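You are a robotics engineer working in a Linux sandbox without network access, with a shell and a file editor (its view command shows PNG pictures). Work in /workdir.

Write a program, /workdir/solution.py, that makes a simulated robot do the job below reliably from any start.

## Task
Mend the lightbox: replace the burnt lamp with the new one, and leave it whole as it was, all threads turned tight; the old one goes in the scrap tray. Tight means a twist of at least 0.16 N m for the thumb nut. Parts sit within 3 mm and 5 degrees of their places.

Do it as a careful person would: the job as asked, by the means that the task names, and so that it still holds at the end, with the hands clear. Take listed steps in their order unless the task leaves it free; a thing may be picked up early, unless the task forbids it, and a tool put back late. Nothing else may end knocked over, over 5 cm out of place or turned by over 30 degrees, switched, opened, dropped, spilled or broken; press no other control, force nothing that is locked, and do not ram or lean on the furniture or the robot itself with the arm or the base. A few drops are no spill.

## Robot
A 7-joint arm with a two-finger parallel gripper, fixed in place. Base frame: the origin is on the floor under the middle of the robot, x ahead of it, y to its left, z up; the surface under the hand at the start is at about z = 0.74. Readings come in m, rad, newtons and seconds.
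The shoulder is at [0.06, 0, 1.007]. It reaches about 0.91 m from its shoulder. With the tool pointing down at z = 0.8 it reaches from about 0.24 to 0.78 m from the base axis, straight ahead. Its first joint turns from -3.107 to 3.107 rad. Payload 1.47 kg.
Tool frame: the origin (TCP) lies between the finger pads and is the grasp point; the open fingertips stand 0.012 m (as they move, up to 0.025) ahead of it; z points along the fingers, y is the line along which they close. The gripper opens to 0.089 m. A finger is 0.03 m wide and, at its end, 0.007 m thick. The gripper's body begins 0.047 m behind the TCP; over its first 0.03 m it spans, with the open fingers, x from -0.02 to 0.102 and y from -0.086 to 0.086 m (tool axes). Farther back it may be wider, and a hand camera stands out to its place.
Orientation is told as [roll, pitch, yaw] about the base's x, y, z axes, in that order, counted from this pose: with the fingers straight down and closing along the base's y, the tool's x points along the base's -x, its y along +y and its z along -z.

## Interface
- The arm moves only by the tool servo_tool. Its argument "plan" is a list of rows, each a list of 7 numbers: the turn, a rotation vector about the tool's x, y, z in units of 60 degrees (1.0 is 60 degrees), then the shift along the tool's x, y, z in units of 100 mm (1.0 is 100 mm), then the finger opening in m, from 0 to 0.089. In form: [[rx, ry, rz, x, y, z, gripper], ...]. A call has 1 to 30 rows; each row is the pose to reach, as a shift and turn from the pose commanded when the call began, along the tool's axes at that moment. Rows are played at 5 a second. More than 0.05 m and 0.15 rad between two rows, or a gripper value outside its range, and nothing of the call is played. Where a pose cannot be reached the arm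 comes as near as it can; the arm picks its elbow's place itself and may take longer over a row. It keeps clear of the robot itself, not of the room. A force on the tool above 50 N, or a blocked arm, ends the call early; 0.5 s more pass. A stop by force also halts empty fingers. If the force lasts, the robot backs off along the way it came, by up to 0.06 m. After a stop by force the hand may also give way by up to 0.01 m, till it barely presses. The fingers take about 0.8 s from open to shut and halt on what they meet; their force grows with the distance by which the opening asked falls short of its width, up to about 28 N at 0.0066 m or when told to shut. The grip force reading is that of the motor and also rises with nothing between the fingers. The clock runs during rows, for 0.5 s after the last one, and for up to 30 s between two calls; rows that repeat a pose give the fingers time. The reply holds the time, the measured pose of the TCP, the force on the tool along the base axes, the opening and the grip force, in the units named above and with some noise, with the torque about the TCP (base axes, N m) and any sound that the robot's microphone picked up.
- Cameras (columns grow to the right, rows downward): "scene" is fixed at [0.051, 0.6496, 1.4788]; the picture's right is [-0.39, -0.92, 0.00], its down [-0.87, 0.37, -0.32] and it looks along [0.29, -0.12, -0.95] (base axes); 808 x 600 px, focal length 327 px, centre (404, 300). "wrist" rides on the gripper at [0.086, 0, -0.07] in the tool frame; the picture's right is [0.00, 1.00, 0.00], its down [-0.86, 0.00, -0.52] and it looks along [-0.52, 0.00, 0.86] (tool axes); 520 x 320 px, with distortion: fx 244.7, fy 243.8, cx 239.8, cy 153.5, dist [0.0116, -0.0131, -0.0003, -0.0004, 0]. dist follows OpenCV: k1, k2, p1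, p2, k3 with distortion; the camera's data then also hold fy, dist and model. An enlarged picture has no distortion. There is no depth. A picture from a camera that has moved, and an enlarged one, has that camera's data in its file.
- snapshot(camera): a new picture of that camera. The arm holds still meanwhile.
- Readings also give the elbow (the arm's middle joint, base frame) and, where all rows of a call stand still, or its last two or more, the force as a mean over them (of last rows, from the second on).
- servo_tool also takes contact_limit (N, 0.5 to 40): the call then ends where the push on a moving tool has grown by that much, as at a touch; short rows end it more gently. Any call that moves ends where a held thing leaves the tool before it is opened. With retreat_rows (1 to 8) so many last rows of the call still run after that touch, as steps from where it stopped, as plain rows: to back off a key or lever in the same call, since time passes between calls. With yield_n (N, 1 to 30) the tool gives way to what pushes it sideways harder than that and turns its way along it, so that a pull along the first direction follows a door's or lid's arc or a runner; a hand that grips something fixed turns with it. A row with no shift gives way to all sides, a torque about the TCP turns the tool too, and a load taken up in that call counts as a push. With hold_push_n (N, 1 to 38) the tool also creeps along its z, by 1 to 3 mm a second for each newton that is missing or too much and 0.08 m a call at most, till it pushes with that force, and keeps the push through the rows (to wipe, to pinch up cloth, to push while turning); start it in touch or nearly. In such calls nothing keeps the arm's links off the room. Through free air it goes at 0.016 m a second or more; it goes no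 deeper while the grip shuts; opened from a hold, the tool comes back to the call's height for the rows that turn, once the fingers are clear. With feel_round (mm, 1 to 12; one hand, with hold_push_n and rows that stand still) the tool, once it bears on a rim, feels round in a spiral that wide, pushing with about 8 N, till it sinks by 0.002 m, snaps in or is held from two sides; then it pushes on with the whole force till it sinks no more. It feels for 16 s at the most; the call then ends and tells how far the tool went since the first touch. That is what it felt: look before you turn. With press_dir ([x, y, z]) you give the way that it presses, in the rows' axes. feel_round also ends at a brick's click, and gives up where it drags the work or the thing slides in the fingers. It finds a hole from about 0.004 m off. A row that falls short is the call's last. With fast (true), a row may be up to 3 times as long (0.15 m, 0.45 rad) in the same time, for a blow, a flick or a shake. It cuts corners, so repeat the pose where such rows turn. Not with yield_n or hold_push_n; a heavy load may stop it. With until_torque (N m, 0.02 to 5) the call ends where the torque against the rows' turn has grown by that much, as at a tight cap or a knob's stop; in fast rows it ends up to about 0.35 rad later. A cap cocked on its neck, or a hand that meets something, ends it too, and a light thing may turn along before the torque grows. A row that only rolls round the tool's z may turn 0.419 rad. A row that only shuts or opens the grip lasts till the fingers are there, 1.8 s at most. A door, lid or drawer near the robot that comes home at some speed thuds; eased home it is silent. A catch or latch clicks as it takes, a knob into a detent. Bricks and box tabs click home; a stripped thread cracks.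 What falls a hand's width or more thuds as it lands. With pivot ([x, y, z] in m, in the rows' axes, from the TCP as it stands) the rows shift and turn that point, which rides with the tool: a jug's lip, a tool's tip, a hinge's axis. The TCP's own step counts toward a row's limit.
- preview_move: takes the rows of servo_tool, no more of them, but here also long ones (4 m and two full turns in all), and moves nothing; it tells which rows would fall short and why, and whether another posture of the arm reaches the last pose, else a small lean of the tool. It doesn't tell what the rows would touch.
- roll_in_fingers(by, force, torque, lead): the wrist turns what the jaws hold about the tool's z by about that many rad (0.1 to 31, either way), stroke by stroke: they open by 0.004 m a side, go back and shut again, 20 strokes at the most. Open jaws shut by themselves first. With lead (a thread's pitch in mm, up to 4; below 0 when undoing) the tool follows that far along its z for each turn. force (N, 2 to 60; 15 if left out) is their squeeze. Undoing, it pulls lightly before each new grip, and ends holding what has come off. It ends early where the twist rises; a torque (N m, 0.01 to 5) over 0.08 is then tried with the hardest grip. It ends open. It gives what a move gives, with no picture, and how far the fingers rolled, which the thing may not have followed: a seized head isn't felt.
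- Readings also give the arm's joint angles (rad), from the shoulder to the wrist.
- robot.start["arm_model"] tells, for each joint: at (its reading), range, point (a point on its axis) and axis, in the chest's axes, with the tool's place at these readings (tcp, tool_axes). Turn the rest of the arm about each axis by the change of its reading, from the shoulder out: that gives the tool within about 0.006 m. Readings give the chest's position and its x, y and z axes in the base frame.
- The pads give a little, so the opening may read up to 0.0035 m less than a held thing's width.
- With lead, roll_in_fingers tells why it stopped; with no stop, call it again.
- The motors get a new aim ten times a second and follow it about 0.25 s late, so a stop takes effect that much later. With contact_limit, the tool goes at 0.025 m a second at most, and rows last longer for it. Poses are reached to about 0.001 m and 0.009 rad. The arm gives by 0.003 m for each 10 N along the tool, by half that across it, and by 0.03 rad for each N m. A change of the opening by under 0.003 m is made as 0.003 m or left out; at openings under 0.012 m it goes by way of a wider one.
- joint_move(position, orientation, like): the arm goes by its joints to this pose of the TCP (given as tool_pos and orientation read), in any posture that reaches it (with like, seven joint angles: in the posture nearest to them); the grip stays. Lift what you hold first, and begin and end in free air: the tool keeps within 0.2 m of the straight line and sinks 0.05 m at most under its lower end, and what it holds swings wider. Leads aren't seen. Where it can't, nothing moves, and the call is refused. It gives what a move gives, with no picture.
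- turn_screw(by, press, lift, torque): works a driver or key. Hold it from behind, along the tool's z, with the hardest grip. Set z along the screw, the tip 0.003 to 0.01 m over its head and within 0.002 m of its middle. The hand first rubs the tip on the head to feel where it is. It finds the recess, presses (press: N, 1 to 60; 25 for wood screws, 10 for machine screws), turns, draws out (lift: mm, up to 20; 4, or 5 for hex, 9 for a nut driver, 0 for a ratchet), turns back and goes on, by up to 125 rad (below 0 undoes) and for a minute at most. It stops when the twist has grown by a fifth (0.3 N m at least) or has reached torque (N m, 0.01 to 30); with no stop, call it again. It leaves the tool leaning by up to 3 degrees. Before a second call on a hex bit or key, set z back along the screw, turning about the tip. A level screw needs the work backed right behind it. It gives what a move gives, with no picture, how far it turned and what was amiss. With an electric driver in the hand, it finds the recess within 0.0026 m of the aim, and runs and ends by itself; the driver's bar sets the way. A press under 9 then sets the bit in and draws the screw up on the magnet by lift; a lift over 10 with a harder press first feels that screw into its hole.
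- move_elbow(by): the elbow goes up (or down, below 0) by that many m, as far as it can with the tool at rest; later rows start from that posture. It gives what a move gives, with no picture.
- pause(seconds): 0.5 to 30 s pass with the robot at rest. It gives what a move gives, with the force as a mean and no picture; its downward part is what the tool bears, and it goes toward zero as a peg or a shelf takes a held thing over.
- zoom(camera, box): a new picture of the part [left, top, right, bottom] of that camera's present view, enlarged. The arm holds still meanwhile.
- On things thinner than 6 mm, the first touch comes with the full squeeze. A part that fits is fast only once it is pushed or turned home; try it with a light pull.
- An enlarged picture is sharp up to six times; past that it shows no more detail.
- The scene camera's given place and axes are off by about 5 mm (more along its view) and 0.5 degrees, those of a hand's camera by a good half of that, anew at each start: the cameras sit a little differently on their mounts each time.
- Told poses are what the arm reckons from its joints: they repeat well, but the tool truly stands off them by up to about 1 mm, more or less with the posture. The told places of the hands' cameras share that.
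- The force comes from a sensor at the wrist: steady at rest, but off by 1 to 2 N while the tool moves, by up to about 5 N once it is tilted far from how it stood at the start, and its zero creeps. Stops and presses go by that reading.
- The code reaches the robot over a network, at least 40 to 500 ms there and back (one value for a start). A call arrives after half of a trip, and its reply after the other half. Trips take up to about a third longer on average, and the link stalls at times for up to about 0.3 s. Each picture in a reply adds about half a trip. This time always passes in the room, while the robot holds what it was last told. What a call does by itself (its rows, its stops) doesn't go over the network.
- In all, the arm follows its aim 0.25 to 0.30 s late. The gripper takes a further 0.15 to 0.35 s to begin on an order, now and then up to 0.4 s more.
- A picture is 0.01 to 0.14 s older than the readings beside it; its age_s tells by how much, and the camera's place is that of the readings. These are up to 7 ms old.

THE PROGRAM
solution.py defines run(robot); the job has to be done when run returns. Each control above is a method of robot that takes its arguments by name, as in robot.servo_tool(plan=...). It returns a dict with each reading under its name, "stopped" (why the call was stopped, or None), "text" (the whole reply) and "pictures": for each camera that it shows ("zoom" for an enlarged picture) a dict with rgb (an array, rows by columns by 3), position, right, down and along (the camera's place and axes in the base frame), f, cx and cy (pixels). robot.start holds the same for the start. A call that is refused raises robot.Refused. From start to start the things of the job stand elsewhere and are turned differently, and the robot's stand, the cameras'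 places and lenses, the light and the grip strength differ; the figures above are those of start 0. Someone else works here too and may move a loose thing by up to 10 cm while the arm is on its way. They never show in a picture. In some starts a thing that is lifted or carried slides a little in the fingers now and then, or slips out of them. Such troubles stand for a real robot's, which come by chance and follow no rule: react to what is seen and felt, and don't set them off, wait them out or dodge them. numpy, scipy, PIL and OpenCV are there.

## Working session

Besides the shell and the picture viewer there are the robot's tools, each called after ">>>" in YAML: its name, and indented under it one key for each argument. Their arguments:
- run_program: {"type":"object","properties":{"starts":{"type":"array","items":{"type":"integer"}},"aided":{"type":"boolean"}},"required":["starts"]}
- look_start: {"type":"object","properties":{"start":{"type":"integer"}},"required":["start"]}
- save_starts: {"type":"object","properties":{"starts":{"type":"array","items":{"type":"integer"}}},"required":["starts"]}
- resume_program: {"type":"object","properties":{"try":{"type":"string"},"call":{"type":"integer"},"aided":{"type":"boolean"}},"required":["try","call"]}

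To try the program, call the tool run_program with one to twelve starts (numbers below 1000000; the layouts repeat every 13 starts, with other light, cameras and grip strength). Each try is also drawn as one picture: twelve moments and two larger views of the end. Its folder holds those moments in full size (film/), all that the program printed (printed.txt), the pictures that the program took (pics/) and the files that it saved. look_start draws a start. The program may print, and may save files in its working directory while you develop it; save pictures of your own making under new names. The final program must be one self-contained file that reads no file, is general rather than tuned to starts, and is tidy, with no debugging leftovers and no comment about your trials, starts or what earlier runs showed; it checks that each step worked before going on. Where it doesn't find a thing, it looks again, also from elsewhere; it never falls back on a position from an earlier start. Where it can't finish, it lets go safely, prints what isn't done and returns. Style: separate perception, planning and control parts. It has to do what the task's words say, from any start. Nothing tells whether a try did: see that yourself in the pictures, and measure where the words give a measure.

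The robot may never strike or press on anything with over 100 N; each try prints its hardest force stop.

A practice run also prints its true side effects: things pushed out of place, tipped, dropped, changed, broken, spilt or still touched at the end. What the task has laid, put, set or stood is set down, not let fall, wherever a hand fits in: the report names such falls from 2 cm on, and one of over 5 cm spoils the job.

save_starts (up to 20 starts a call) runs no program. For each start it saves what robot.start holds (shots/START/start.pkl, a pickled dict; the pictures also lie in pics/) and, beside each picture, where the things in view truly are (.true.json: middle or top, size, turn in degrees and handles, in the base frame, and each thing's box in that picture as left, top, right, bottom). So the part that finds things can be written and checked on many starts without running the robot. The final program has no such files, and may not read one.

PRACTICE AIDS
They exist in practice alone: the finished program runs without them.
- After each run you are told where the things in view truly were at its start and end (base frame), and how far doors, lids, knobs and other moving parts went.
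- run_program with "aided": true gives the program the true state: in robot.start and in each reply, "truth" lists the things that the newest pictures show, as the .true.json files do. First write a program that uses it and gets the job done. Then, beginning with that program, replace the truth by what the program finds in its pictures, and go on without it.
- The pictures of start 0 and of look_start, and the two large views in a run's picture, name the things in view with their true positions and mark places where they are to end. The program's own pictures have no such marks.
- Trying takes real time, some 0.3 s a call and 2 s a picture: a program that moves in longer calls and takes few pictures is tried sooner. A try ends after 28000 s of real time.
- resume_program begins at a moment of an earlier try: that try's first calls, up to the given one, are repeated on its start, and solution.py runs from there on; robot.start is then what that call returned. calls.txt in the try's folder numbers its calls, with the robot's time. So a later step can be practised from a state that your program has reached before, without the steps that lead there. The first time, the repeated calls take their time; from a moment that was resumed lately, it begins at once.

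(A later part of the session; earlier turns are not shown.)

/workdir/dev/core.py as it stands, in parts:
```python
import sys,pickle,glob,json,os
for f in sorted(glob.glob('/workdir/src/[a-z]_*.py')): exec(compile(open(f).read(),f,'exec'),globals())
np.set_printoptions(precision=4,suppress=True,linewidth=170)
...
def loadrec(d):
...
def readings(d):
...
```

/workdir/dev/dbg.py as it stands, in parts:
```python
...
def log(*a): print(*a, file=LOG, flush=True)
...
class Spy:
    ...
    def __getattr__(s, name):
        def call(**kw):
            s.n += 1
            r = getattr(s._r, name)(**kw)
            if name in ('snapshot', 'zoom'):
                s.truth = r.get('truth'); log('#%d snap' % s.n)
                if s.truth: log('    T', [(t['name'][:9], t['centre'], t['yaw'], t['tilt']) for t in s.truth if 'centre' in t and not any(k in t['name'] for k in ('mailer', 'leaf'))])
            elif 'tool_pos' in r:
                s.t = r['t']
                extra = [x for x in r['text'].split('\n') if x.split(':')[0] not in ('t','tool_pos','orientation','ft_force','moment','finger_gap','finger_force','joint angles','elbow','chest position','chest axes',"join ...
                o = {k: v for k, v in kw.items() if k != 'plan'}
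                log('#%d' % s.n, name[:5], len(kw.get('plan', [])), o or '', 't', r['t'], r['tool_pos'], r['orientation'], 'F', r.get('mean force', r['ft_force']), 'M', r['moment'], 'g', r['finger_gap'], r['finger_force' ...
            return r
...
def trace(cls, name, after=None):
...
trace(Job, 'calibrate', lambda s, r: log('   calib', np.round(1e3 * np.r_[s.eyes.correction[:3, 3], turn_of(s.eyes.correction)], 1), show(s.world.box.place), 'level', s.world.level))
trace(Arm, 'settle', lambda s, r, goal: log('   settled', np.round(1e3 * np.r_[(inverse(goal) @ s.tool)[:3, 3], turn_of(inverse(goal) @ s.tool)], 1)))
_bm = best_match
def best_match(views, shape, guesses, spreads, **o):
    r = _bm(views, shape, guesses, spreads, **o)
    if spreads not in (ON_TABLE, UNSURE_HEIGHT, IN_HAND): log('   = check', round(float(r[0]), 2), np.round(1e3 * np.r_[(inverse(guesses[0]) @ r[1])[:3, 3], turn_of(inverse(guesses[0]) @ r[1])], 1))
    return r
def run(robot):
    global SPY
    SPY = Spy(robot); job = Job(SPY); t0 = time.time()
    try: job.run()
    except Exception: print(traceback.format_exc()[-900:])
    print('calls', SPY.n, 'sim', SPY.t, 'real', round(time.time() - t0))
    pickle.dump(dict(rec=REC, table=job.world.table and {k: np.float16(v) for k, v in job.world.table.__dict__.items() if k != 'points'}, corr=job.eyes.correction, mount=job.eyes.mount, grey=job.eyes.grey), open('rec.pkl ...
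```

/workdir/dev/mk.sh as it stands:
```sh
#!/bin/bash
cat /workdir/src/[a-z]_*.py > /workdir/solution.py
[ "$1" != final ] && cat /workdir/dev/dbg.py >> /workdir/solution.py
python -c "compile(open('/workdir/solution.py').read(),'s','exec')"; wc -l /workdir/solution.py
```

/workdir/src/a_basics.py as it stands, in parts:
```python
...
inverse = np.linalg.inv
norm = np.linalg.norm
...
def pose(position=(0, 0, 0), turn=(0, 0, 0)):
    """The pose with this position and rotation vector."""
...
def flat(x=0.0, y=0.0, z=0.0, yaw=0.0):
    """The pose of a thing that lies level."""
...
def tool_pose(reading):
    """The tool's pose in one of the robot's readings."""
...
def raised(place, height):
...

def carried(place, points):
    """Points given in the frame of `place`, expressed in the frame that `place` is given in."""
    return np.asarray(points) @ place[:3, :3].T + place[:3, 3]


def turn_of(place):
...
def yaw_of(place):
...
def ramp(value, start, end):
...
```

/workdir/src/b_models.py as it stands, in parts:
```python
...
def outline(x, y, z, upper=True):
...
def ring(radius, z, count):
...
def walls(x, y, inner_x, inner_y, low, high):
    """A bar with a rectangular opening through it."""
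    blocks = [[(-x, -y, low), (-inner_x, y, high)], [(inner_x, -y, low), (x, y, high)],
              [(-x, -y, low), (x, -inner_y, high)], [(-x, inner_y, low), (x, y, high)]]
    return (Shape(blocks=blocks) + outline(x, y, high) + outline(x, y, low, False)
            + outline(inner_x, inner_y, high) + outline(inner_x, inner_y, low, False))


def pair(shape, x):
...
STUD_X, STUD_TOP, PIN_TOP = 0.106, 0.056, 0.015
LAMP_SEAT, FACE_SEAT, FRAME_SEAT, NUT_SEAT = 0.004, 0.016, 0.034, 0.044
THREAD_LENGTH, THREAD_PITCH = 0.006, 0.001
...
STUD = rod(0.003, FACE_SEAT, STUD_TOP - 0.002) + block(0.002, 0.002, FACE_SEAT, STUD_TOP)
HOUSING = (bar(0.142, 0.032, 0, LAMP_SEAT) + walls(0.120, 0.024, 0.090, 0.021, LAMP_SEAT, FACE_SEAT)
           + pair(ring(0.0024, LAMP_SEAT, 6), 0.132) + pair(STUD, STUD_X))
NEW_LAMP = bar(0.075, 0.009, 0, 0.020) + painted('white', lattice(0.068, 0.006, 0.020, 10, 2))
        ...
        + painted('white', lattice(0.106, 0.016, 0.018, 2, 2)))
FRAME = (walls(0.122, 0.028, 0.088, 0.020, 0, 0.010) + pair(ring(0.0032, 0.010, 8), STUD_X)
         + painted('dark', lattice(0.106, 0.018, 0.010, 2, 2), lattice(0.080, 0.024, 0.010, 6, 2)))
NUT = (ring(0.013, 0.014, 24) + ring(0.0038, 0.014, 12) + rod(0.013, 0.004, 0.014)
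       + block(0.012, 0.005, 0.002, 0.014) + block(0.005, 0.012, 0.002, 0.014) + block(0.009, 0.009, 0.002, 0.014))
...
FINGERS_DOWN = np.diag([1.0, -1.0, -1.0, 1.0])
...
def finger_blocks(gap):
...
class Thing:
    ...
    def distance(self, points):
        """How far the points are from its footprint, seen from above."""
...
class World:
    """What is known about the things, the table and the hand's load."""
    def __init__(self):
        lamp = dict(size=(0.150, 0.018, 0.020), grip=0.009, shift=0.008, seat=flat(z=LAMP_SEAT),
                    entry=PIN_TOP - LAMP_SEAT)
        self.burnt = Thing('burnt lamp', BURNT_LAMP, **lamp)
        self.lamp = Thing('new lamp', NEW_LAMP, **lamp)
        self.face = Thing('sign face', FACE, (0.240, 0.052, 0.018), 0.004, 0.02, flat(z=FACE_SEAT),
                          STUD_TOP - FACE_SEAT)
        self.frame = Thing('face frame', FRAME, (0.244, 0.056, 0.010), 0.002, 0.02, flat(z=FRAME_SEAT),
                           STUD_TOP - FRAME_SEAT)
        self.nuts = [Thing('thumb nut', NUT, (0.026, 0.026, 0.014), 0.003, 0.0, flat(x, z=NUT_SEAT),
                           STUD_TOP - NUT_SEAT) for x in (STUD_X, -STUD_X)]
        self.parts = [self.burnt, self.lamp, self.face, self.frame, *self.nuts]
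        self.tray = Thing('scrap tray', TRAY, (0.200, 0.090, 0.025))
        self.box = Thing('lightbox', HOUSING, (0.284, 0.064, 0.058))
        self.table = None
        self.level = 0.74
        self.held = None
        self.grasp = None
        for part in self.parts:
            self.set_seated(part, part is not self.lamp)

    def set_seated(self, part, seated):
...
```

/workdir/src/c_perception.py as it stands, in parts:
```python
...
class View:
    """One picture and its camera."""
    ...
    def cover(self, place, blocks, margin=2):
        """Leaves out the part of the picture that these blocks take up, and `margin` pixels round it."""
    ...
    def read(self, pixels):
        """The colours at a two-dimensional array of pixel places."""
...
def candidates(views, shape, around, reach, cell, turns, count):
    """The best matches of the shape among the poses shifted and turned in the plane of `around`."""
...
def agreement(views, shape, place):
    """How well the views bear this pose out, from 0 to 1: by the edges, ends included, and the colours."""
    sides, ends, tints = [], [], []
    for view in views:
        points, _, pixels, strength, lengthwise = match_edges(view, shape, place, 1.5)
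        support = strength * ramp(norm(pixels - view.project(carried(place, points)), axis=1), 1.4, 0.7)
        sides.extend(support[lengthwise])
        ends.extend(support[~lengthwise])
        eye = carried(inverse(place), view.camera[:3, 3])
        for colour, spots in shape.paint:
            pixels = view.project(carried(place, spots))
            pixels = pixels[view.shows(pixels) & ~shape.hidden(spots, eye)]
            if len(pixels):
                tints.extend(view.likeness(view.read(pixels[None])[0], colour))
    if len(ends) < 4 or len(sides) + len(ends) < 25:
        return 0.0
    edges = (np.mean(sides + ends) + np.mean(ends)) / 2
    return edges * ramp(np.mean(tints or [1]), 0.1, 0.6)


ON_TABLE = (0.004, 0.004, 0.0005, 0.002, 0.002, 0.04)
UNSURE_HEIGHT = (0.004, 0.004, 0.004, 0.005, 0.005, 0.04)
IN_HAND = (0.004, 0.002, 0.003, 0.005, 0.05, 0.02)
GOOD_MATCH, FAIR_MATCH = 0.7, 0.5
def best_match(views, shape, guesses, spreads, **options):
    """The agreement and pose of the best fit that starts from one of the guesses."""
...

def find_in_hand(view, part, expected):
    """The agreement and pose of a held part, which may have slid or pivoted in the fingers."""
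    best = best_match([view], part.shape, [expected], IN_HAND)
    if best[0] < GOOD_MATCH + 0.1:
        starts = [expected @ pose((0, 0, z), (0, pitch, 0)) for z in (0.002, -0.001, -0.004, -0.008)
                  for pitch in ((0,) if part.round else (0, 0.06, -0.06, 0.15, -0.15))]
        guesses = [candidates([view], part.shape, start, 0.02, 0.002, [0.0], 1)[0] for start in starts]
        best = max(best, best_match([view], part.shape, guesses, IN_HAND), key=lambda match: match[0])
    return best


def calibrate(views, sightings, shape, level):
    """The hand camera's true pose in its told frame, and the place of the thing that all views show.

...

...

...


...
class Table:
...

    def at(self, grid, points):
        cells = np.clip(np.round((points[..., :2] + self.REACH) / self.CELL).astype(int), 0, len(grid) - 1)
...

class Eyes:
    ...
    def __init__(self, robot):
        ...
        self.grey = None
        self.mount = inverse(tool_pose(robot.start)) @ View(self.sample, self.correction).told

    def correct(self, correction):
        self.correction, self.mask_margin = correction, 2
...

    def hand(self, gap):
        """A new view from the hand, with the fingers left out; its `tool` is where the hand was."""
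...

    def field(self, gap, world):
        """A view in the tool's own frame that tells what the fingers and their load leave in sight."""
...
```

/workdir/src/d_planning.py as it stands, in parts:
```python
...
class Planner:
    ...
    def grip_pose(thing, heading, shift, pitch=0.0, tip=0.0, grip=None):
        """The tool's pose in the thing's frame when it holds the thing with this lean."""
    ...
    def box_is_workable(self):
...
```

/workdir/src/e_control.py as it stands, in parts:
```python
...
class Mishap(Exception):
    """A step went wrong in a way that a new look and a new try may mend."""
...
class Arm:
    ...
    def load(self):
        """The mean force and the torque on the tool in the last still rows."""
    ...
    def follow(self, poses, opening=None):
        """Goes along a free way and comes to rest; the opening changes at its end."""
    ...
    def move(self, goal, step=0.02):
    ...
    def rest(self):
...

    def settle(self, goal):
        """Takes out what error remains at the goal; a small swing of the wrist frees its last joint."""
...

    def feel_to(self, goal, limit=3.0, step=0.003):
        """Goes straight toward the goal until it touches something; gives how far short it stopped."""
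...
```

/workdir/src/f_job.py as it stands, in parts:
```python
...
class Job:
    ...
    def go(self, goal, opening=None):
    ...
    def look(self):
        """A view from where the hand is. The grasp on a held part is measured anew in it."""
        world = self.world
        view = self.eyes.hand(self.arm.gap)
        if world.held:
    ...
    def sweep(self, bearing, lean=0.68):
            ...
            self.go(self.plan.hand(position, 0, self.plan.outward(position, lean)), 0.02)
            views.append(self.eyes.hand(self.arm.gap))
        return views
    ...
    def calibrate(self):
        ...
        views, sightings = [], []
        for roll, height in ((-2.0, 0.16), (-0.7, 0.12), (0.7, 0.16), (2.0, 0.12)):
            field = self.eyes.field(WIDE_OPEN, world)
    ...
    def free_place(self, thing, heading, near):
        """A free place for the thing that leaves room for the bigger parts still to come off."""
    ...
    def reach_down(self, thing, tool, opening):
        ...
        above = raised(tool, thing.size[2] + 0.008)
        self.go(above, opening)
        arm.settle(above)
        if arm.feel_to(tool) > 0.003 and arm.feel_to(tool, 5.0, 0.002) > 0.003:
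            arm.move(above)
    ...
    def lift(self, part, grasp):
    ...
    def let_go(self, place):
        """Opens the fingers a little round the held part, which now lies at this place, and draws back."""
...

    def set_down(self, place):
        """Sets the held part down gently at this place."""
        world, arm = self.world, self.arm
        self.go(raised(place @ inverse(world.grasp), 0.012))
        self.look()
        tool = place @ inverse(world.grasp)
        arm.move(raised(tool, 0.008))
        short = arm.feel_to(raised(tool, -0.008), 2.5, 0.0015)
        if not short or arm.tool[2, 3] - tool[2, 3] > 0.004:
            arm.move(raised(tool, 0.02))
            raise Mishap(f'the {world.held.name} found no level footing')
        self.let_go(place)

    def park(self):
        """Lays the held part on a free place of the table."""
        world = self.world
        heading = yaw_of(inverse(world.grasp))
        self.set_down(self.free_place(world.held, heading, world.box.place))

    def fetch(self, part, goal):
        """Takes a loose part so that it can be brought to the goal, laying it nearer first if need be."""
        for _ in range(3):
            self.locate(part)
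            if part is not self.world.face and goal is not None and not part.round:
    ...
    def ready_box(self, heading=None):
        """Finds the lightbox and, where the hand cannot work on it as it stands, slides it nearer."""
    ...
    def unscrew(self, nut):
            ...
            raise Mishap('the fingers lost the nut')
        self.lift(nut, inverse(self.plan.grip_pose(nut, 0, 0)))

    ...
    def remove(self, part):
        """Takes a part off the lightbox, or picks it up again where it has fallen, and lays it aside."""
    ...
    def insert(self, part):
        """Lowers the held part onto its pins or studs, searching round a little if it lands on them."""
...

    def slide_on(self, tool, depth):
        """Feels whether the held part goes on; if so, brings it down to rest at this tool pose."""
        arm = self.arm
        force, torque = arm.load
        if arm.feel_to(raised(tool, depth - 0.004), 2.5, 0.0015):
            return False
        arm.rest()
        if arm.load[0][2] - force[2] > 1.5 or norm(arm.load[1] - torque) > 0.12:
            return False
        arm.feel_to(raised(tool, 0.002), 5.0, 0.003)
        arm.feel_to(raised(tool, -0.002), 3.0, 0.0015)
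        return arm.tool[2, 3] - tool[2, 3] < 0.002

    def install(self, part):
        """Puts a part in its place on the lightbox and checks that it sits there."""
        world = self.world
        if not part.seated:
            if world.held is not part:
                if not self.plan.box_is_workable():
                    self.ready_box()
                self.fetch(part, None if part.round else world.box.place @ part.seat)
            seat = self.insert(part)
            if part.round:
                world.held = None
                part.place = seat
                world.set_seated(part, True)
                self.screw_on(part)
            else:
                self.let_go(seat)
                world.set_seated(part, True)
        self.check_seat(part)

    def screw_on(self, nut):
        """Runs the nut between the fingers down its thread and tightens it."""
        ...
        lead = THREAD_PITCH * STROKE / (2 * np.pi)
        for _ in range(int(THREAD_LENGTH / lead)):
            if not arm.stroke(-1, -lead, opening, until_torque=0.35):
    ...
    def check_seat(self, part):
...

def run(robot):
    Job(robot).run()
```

View /tmp/m.png

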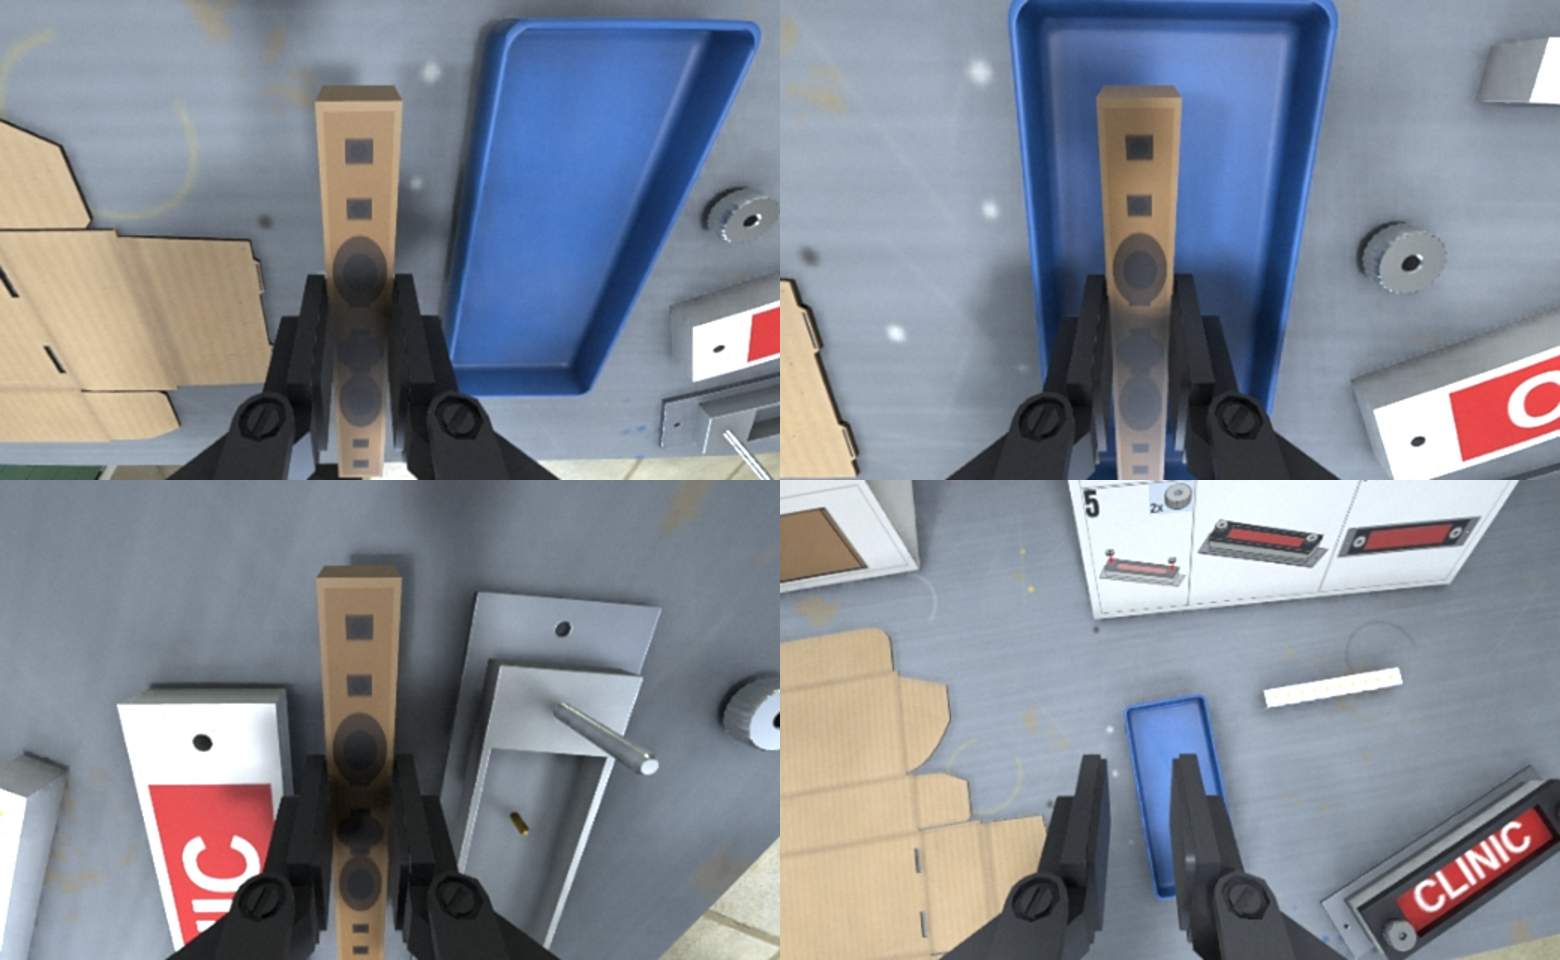

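```bash
cd /workdir && cat > dev/ed.py <<'E'
import sys
def sub(f,old,new):
    p='/workdir/src/'+f; s=open(p).read()
    assert s.count(old)==1,(f,s.count(old),old[:60])
    open(p,'w').write(s.replace(old,new))
def between(f,a,b,new):
    p='/workdir/src/'+f; s=open(p).read()
    assert s.count(a)==1,(f,s.count(a),a); i=s.index(a); j=s.index(b,i+len(a))
    open(p,'w').write(s[:i]+new+s[j:])
A,B,C,D,E_,F='a_basics.py b_models.py c_perception.py d_planning.py e_control.py f_job.py'.split()
E
cat > /tmp/e.py <<'E'
exec(open('/workdir/dev/ed.py').read())
sub(A,'''def carried(place, points):''','''def mean_pose(places):
    places = np.array(places)
    return pose(places[:, :3, 3].mean(0), Rotation.from_matrix(places[:, :3, :3]).mean().as_rotvec())


def carried(place, points):''')
sub(B,'''            + outline(inner_x, inner_y, high) + outline(inner_x, inner_y, low, False))''','''            + outline(inner_x, inner_y, high))''')
sub(B,'''           + pair(ring(0.0024, LAMP_SEAT, 6), 0.132) + pair(STUD, STUD_X))''','''           + outline(0.090, 0.021, LAMP_SEAT, False) + pair(ring(0.0024, LAMP_SEAT, 6), 0.132) + pair(STUD, STUD_X))''')
sub(B,"walls(0.122, 0.028, 0.088, 0.020, 0, 0.010)","walls(0.122, 0.0278, 0.0882, 0.020, 0, 0.010)")
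sub(B,"ring(0.013, 0.014, 24) + ring(0.0038, 0.014, 12)","ring(0.0127, 0.014, 24) + ring(0.0035, 0.014, 12)")
sub(B,"0.004, 0.02, flat(z=FACE_SEAT)","0.004, 0.028, flat(z=FACE_SEAT)")
sub(B,"0.002, 0.02, flat(z=FRAME_SEAT)","0.002, 0.028, flat(z=FRAME_SEAT)")
sub(C,"ramp(np.mean(tints or [1]), 0.1, 0.6)","ramp(np.mean(tints or [1]), 0.1, 0.4)")
sub(C,"IN_HAND = (0.004, 0.002, 0.003, 0.005, 0.05, 0.02)","HELD_FAST = (0.0007, 0.001, 0.0005, 0.002, 0.0005, 0.005)\nSLID_IN_HAND = (0.004, 0.001, 0.002, 0.002, 0.01, 0.005)")
between(C,"def find_in_hand(","def calibrate(",'''def find_in_hand(view, part, expected):
    """The agreement and pose of a held part: about as expected, unless it has clearly slid or pivoted."""
    fast = best_match([view], part.shape, [expected], HELD_FAST)
    if fast[0] > GOOD_MATCH + 0.1:
        return fast
    starts = [expected @ pose((0, 0, z), (0, pitch, 0)) for z in (0.002, -0.001, -0.004, -0.008)
              for pitch in ((0,) if part.round else (0, 0.06, -0.06, 0.15, -0.15))]
    guesses = [candidates([view], part.shape, start, 0.02, 0.002, [0.0], 1)[0] for start in starts]
    slid = best_match([view], part.shape, guesses, SLID_IN_HAND)
    return slid if slid[0] > max(GOOD_MATCH, fast[0] + 0.12) else fast


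''')
sub(C,'''        self.mount = inverse(tool_pose(robot.start)) @ View(self.sample, self.correction).told
''','''        self.mount = inverse(tool_pose(robot.start)) @ View(self.sample, self.correction).told
        self.mounts = [self.mount]
''')
between(C,"    def hand(self, gap):","    def field(",'''    def hand(self, tool, gap):
        """A new view from the hand, with the fingers left out; its `tool` is where the hand was."""
        view = View(self.robot.snapshot(camera='wrist')['pictures']['wrist'], self.correction, self.grey)
        self.mounts.append(inverse(tool) @ view.told)
        self.mount = mean_pose(self.mounts)
        view.tool = view.told @ inverse(self.mount)
        view.cover(view.tool, finger_blocks(gap), self.mask_margin)
        return view

''')
sub(C,'''    def at(self, grid, points):''','''    def rule_out(self, thing):
        """Notes that the table is not free where this thing would lie."""
        self.bare = np.minimum(self.bare, thing.distance(self.points))

    def at(self, grid, points):''')
between(E_,"    def settle(","    def feel_to(",'''    def square_up(self, goal):
        """Frees the wrist's last joint by a small swing where it has stuck short of the goal."""
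        for swing in (0.04, -0.04, 0.08):
            if abs(turn_of(inverse(self.tool) @ goal)[2]) < 0.004:
                break
            self.follow([goal @ flat(yaw=swing)] * 2 + [goal])

''')
sub(F,"view = self.eyes.hand(self.arm.gap)","view = self.eyes.hand(self.arm.tool, self.arm.gap)")
sub(F,"views.append(self.eyes.hand(self.arm.gap))","views.append(self.eyes.hand(self.arm.tool, self.arm.gap))")
sub(F,"((-2.0, 0.16), (-0.7, 0.12), (0.7, 0.16), (2.0, 0.12))","((-2.2, 0.18), (-0.8, 0.10), (0.8, 0.18), (2.2, 0.10))")
sub(F,'''        self.go(above, opening)
        arm.settle(above)
''','''        self.go(above, opening)
''')
sub(F,"            arm.settle(above)\n","            arm.square_up(above)\n")
between(F,"    def set_down(","    def fetch(",'''    def set_down(self, place):
        """Sets the held part down at this place; a light press levels it if it has pivoted in the fingers."""
        world, arm = self.world, self.arm
        self.go(raised(place @ inverse(world.grasp), 0.015))
        self.look()
        tool = place @ inverse(world.grasp)
        if norm(tool - raised(arm.aim, -0.015)) > 0.01:
            arm.move(raised(tool, 0.015))
        short = arm.feel_to(raised(tool, -0.008), 4.0, 0.0015)
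        if not short or arm.tool[2, 3] - tool[2, 3] > 0.008:
            arm.move(raised(tool, 0.03))
            world.held.place = place
            world.table.rule_out(world.held)
            raise Mishap(f'the {world.held.name} found no level footing')
        self.let_go(place)

    def park(self):
        """Lays the held part on a free place of the table."""
        world = self.world
        heading = yaw_of(inverse(world.grasp))
        self.set_down(self.free_place(world.held, heading, world.box.place))

''')
sub(F,"        self.lift(nut, inverse(self.plan.grip_pose(nut, 0, 0)))","        self.lift(nut, flat(z=arm.tool[2, 3] - nut.place[2, 3] - THREAD_LENGTH) @ FINGERS_DOWN)")
between(F,"    def slide_on(","    def screw_on(",'''    def slide_on(self, tool, depth):
        """Feels whether the held part goes on; if so, brings it down to rest at about this tool pose."""
        arm = self.arm
        force, torque = arm.load
        if arm.feel_to(raised(tool, depth - 0.004), 2.5, 0.0015):
            return False
        arm.rest()
        if arm.load[0][2] - force[2] > 1.5 or norm(arm.load[1] - torque) > 0.12:
            return False
        if depth > 0.008:
            arm.feel_to(raised(tool, 0.003), 5.0, 0.003)
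        touched = arm.feel_to(raised(tool, -0.004), 3.0, 0.0015)
        return touched and arm.tool[2, 3] - tool[2, 3] < min(0.005, depth / 2)

    def install(self, part):
        """Puts a part in its place on the lightbox and checks that it sits there."""
        world = self.world
        if part.seated or world.held:
            self.remove(part)
        if not self.plan.box_is_workable():
            self.ready_box()
        self.fetch(part, None if part.round else world.box.place @ part.seat)
        part.place = self.insert(part)
        world.set_seated(part, True)
        if part.round:
            world.held = None
            self.screw_on(part)
        else:
            self.let_go(part.place)
        self.check_seat(part)

''')
sub(F,"for _ in range(int(THREAD_LENGTH / lead)):","for _ in range(int(THREAD_LENGTH / lead) + 2):")
E
python /tmp/e.py && python - <<'E'
p='/workdir/dev/dbg.py'; s=open(p).read()
s=s.replace("trace(Arm, 'settle', lambda s, r, goal: log('   settled'","trace(Arm, 'square_up', lambda s, r, goal: log('   settled'")
s=s.replace("(ON_TABLE, UNSURE_HEIGHT, IN_HAND): log('   = check',","(ON_TABLE, UNSURE_HEIGHT): log('   = ' + {HELD_FAST: 'fast', SLID_IN_HAND: 'slid'}.get(spreads, 'check'),")
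s=s.replace("def run(robot):","""trace(Job, 'look', lambda s, v: log('   aimerr', np.round(1e3 * np.r_[(inverse(s.arm.aim) @ v.tool)[:3, 3], turn_of(inverse(s.arm.aim) @ v.tool)], 1)))
def run(robot):""")
s=s.replace("""[(t['name'][:9], t['centre'], t['yaw'], t['tilt']) for t in s.truth if 'centre' in t and not any(k in t['name'] for k in ('mailer', 'leaf'))])""","""'; '.join('%s %.3f %.3f %.3f %d %d' % (t['name'][:6], *t['centre'], t['yaw'], t['tilt']) for t in s.truth if 'centre' in t and not any(k in t['name'] for k in ('mailer', 'leaf'))))""")
s=s.replace("    try: job.run()","""    global print
    _p = print; seen = []
    def print(*a):
        log('PRINT', *a)
        if a not in seen: seen.append(a); _p(*a)
    try: job.run()""")
open(p,'w').write(s)
E
cat > dev/t7.py <<'E'
exec(open('/workdir/dev/core.py').read())
R=loadrec('runs/016_start12'); W=World(); rd=readings('runs/016_start12')
parts={p.name:p for p in W.parts}
mount=mean_pose([inverse(rd[r['n']-1])@r['view'].told for r in R['rec']])
for r in R['rec']:
    if r['fn']=='find_in_hand' and r['n']<172:
        v=r['view']; e=v.told@inverse(mount)@inverse(v.tool)@r['args'][0]
        m,p=find_in_hand(v,parts[r['thing']],e); d=inverse(e)@p
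        print(r['n'],r['thing'],round(m,2),np.round(1e3*np.r_[d[:3,3],turn_of(d)],1))
E
python dev/t7.py; dev/mk.sh
```

```text
69 thumb nut 0.75 [-3.9 -0.2 -4.8  0.  -1.7  0. ]
121 thumb nut 0.75 [ 0.2 -0.4 -0.1  0.   0.  -0. ]
137 face frame 0.92 [-0.7  0.  -0.4  0.1 -0.   0.7]
153 sign face 0.94 [-0.8  0.1  0.8 -0.  -0.  -2.3]
169 burnt lamp 0.82 [-0.2  0.1  0.3 -0.  -0.  -1.9]
171 burnt lamp 0.87 [ 0.8 -0.1  0.5  0.  -1.4 -0.6]
1666 /workdir/solution.py
```

>>> run_program:
  starts: [0,1,2,3,4,5,6,7,8,9,10,11]
  aided: true

```text
start 0: the program crashed; ended at 0 s after 0 calls; force stops 0; side effects: none; picture: runs/017_start0/film.png
truly, at the start (base frame, m): lightbox housing middle [0.442, 0.549, 0.768], turned -14.0 degrees; new lamp middle [0.673, 0.468, 0.75], turned -91.0 degrees; sign face middle [0.442, 0.549, 0.765], turned -14.0 degrees; face frame middle [0.442, 0.549, 0.779], turned -14.0 degrees; thumb nut middle [0.339, 0.575, 0.791], turned -14.0 degrees; thumb nut middle [0.545, 0.524, 0.791], turned -14.0 degrees; scrap tray top [0.225, 0.518, 0.744], turned 0.0 degrees; scrap tray middle [0.225, 0.518, 0.752], turned 0.0 degrees; brown mailer right inner wall middle [0.044, 0.462, 0.741], turned to 0.0 degrees (shut 90.0, open 0.0); brown mailer right wall top middle [0.01, 0.462, 0.741], turned to 0.0 degrees (shut 90.0, open 0.0); brown mailer right outer wall middle [-0.025, 0.463, 0.741], turned to 0.0 degrees (shut 90.0, open 0.0); leaflet middle [0.39, 0.801, 0.873], turned 11.0 degrees; brown mailer right front ear middle [-0.033, 0.371, 0.741], turned to -0.0 degrees (shut 90.0, open 0.0); brown mailer right back ear middle [-0.032, 0.554, 0.741], turned to 0.0 degrees (shut 90.0, open 0.0)
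truly, at the end (base frame, m): lightbox housing middle [0.442, 0.549, 0.768], turned -14.0 degrees; new lamp middle [0.673, 0.468, 0.75], turned -91.0 degrees; sign face middle [0.442, 0.549, 0.765], turned -14.0 degrees; face frame middle [0.442, 0.549, 0.779], turned -14.0 degrees; thumb nut middle [0.339, 0.575, 0.791], turned -14.0 degrees; thumb nut middle [0.545, 0.524, 0.791], turned -14.0 degrees; scrap tray top [0.225, 0.518, 0.744], turned 0.0 degrees; scrap tray middle [0.225, 0.518, 0.752], turned 0.0 degrees; brown mailer right inner wall middle [0.044, 0.462, 0.741], turned to 0.0 degrees (shut 90.0, open 0.0); brown mailer right wall top middle [0.01, 0.462, 0.741], turned to 0.0 degrees (shut 90.0, open 0.0); brown mailer right outer wall middle [-0.025, 0.463, 0.741], turned to 0.0 degrees (shut 90.0, open 0.0); leaflet middle [0.39, 0.801, 0.873], turned 11.0 degrees; brown mailer right front ear middle [-0.033, 0.371, 0.741], turned to -0.0 degrees (shut 90.0, open 0.0); brown mailer right back ear middle [-0.032, 0.554, 0.741], turned to 0.0 degrees (shut 90.0, open 0.0)
truly, parts that move: brown mailer right inner wall turns from 90 (shut) to 0 (open) degrees: 0 at the start, 0 to 0 on the way, 0 at the end; brown mailer right wall top turns from 90 (shut) to 0 (open) degrees: 0 at the start, 0 to 0 on the way, 0 at the end; brown mailer right outer wall turns from 90 (shut) to 0 (open) degrees: 0 at the start, 0 to 0 on the way, 0 at the end; brown mailer right front ear turns from 90 (shut) to 0 (open) degrees: -0 at the start, -0 to -0 on the way, -0 at the end; brown mailer right back ear turns from 90 (shut) to 0 (open) degrees: 0 at the start, 0 to 0 on the way, 0 at the end
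Traceback (most recent call last):
  File "solution.py", line 1663, in run
    try: job.run()
         ~~~~~~~^^
  File "solution.py", line 1586, in run
    self.attempt(*steps[0][1:])
    ~~~~~~~~~~~~^^^^^^^^^^^^^^^
  File "solution.py", line 1545, in attempt
    return step(*arguments)
  File "solution.py", line 1627, in g
    log('>', name, [x.name if isinstance(x, Thing) else show(x) if isinstance(x, np.ndarray) and x.shape == (4, 4) else '' for x in a])
    ~~~^^^^^^^^^^^^^^^^^^^^^^^^^^^^^^^^^^^^^^^^^^^^^^^^^^^^^^^^^^^^^^^^^^^^^^^^^^^^^^^^^^^^^^^^^^^^^^^^^^^^^^^^^^^^^^^^^^^^^^^^^^^^^^^^
  File "solution.py", line 1606, in log
    def log(*a): print(*a, file=LOG, flush=True)
                 ~~~~~^^^^^^^^^^^^^^^^^^^^^^^^^^
TypeError: print() got an unexpected keyword argument 'file'

During handling of the above exception, another exception occurred:

Traceback (most recent call last):
  File "solution.py", line 1664, in run
    except Exception: print(traceback.format_exc()[-900:])
                      ~~~~~^^^^^^^^^^^^^^^^^^^^^^^^^^^^^^^
  File "solution.py", line 1661, in print
    log('PRINT', *a)
    ~~~^^^^^^^^^^^^^
  File "solution.py", line 1606, in log
    def log(*a): print(*a, file=LOG, flush=True)
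                 ~~~~~^^^^^^^^^^^^^^^^^^^^^^^^^^
TypeError: print() got an unexpected keyword argument 'file'

start 1: the program crashed; ended at 0 s after 0 calls; force stops 0; side effects: none; picture: runs/017_start1/film.png
truly, at the start (base frame, m): lightbox housing middle [0.631, 0.099, 0.768], turned -20.0 degrees; new lamp middle [0.845, 0.035, 0.75], turned -155.0 degrees; sign face middle [0.631, 0.099, 0.765], turned -20.0 degrees; face frame middle [0.631, 0.099, 0.779], turned -20.0 degrees; thumb nut middle [0.532, 0.136, 0.791], turned -20.0 degrees; thumb nut middle [0.731, 0.063, 0.791], turned -20.0 degrees; scrap tray top [0.455, 0.278, 0.744], turned -45.0 degrees
truly, at the end (base frame, m): lightbox housing middle [0.631, 0.099, 0.768], turned -20.0 degrees; new lamp middle [0.845, 0.035, 0.75], turned -155.0 degrees; sign face middle [0.631, 0.099, 0.765], turned -20.0 degrees; face frame middle [0.631, 0.099, 0.779], turned -20.0 degrees; thumb nut middle [0.532, 0.136, 0.791], turned -20.0 degrees; thumb nut middle [0.731, 0.063, 0.791], turned -20.0 degrees; scrap tray top [0.455, 0.278, 0.744], turned -45.0 degrees
Traceback (most recent call last):
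  File "solution.py", line 1663, in run
    try: job.run()
         ~~~~~~~^^
  File "solution.py", line 1586, in run
    self.attempt(*steps[0][1:])
    ~~~~~~~~~~~~^^^^^^^^^^^^^^^
  File "solution.py", line 1545, in attempt
    return step(*arguments)
  File "solution.py", line 1627, in g
    log('>', name, [x.name if isinstance(x, Thing) else show(x) if isinstance(x, np.ndarray) and x.shape == (4, 4) else '' for x in a])
    ~~~^^^^^^^^^^^^^^^^^^^^^^^^^^^^^^^^^^^^^^^^^^^^^^^^^^^^^^^^^^^^^^^^^^^^^^^^^^^^^^^^^^^^^^^^^^^^^^^^^^^^^^^^^^^^^^^^^^^^^^^^^^^^^^^^
  File "solution.py", line 1606, in log
    def log(*a): print(*a, file=LOG, flush=True)
                 ~~~~~^^^^^^^^^^^^^^^^^^^^^^^^^^
TypeError: print() got an unexpected keyword argument 'file'

During handling of the above exception, another exception occurred:

Traceback (most recent call last):
  File "solution.py", line 1664, in run
    except Exception: print(traceback.format_exc()[-900:])
                      ~~~~~^^^^^^^^^^^^^^^^^^^^^^^^^^^^^^^
  File "solution.py", line 1661, in print
    log('PRINT', *a)
    ~~~^^^^^^^^^^^^^
  File "solution.py", line 1606, in log
    def log(*a): print(*a, file=LOG, flush=True)
                 ~~~~~^^^^^^^^^^^^^^^^^^^^^^^^^^
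TypeError: print() got an unexpected keyword argument 'file'

start 2: the program crashed; ended at 0 s after 0 calls; force stops 0; side effects: none; picture: runs/017_start2/film.png
truly, at the start (base frame, m): lightbox housing middle [0.712, 0.123, 0.768], turned -5.0 degrees; new lamp middle [0.64, -0.059, 0.75], turned 149.0 degrees; sign face middle [0.712, 0.123, 0.765], turned -5.0 degrees; face frame middle [0.712, 0.123, 0.779], turned -5.0 degrees; thumb nut middle [0.606, 0.132, 0.791], turned -5.0 degrees; thumb nut middle [0.817, 0.114, 0.791], turned -5.0 degrees; scrap tray top [0.49, 0.243, 0.744], turned -45.0 degrees; scrap tray middle [0.49, 0.243, 0.752], turned -45.0 degrees
truly, at the end (base frame, m): lightbox housing middle [0.712, 0.123, 0.768], turned -5.0 degrees; new lamp middle [0.64, -0.059, 0.75], turned 149.0 degrees; sign face middle [0.712, 0.123, 0.765], turned -5.0 degrees; face frame middle [0.712, 0.123, 0.779], turned -5.0 degrees; thumb nut middle [0.606, 0.132, 0.791], turned -5.0 degrees; thumb nut middle [0.817, 0.114, 0.791], turned -5.0 degrees; scrap tray top [0.49, 0.243, 0.744], turned -45.0 degrees; scrap tray middle [0.49, 0.243, 0.752], turned -45.0 degrees
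Traceback (most recent call last):
  File "solution.py", line 1663, in run
    try: job.run()
         ~~~~~~~^^
  File "solution.py", line 1586, in run
    self.attempt(*steps[0][1:])
    ~~~~~~~~~~~~^^^^^^^^^^^^^^^
  File "solution.py", line 1545, in attempt
    return step(*arguments)
  File "solution.py", line 1627, in g
    log('>', name, [x.name if isinstance(x, Thing) else show(x) if isinstance(x, np.ndarray) and x.shape == (4, 4) else '' for x in a])
    ~~~^^^^^^^^^^^^^^^^^^^^^^^^^^^^^^^^^^^^^^^^^^^^^^^^^^^^^^^^^^^^^^^^^^^^^^^^^^^^^^^^^^^^^^^^^^^^^^^^^^^^^^^^^^^^^^^^^^^^^^^^^^^^^^^^
  File "solution.py", line 1606, in log
    def log(*a): print(*a, file=LOG, flush=True)
                 ~~~~~^^^^^^^^^^^^^^^^^^^^^^^^^^
TypeError: print() got an unexpected keyword argument 'file'

During handling of the above exception, another exception occurred:

Traceback (most recent call last):
  File "solution.py", line 1664, in run
    except Exception: print(traceback.format_exc()[-900:])
                      ~~~~~^^^^^^^^^^^^^^^^^^^^^^^^^^^^^^^
  File "solution.py", line 1661, in print
    log('PRINT', *a)
    ~~~^^^^^^^^^^^^^
  File "solution.py", line 1606, in log
    def log(*a): print(*a, file=LOG, flush=True)
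                 ~~~~~^^^^^^^^^^^^^^^^^^^^^^^^^^
TypeError: print() got an unexpected keyword argument 'file'

start 3: the program crashed; ended at 0 s after 0 calls; force stops 0; side effects: none; picture: runs/017_start3/film.png
truly, at the start (base frame, m): lightbox housing middle [0.643, 0.233, 0.768], turned -81.0 degrees; new lamp middle [0.722, 0.03, 0.75], turned -154.0 degrees; sign face middle [0.643, 0.233, 0.765], turned -81.0 degrees; face frame middle [0.643, 0.233, 0.779], turned -81.0 degrees; thumb nut middle [0.626, 0.337, 0.791], turned -81.0 degrees; thumb nut middle [0.66, 0.128, 0.791], turned -81.0 degrees; scrap tray top [0.384, 0.349, 0.744], turned -45.0 degrees; scrap tray middle [0.384, 0.349, 0.752], turned -45.0 degrees
truly, at the end (base frame, m): lightbox housing middle [0.643, 0.233, 0.768], turned -81.0 degrees; new lamp middle [0.722, 0.03, 0.75], turned -154.0 degrees; sign face middle [0.643, 0.233, 0.765], turned -81.0 degrees; face frame middle [0.643, 0.233, 0.779], turned -81.0 degrees; thumb nut middle [0.626, 0.337, 0.791], turned -81.0 degrees; thumb nut middle [0.66, 0.128, 0.791], turned -81.0 degrees; scrap tray top [0.384, 0.349, 0.744], turned -45.0 degrees; scrap tray middle [0.384, 0.349, 0.752], turned -45.0 degrees
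Traceback (most recent call last):
  File "solution.py", line 1663, in run
    try: job.run()
         ~~~~~~~^^
  File "solution.py", line 1586, in run
    self.attempt(*steps[0][1:])
    ~~~~~~~~~~~~^^^^^^^^^^^^^^^
  File "solution.py", line 1545, in attempt
    return step(*arguments)
  File "solution.py", line 1627, in g
    log('>', name, [x.name if isinstance(x, Thing) else show(x) if isinstance(x, np.ndarray) and x.shape == (4, 4) else '' for x in a])
    ~~~^^^^^^^^^^^^^^^^^^^^^^^^^^^^^^^^^^^^^^^^^^^^^^^^^^^^^^^^^^^^^^^^^^^^^^^^^^^^^^^^^^^^^^^^^^^^^^^^^^^^^^^^^^^^^^^^^^^^^^^^^^^^^^^^
  File "solution.py", line 1606, in log
    def log(*a): print(*a, file=LOG, flush=True)
                 ~~~~~^^^^^^^^^^^^^^^^^^^^^^^^^^
TypeError: print() got an unexpected keyword argument 'file'

During handling of the above exception, another exception occurred:

Traceback (most recent call last):
  File "solution.py", line 1664, in run
    except Exception: print(traceback.format_exc()[-900:])
                      ~~~~~^^^^^^^^^^^^^^^^^^^^^^^^^^^^^^^
  File "solution.py", line 1661, in print
    log('PRINT', *a)
    ~~~^^^^^^^^^^^^^
  File "solution.py", line 1606, in log
    def log(*a): print(*a, file=LOG, flush=True)
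                 ~~~~~^^^^^^^^^^^^^^^^^^^^^^^^^^
TypeError: print() got an unexpected keyword argument 'file'

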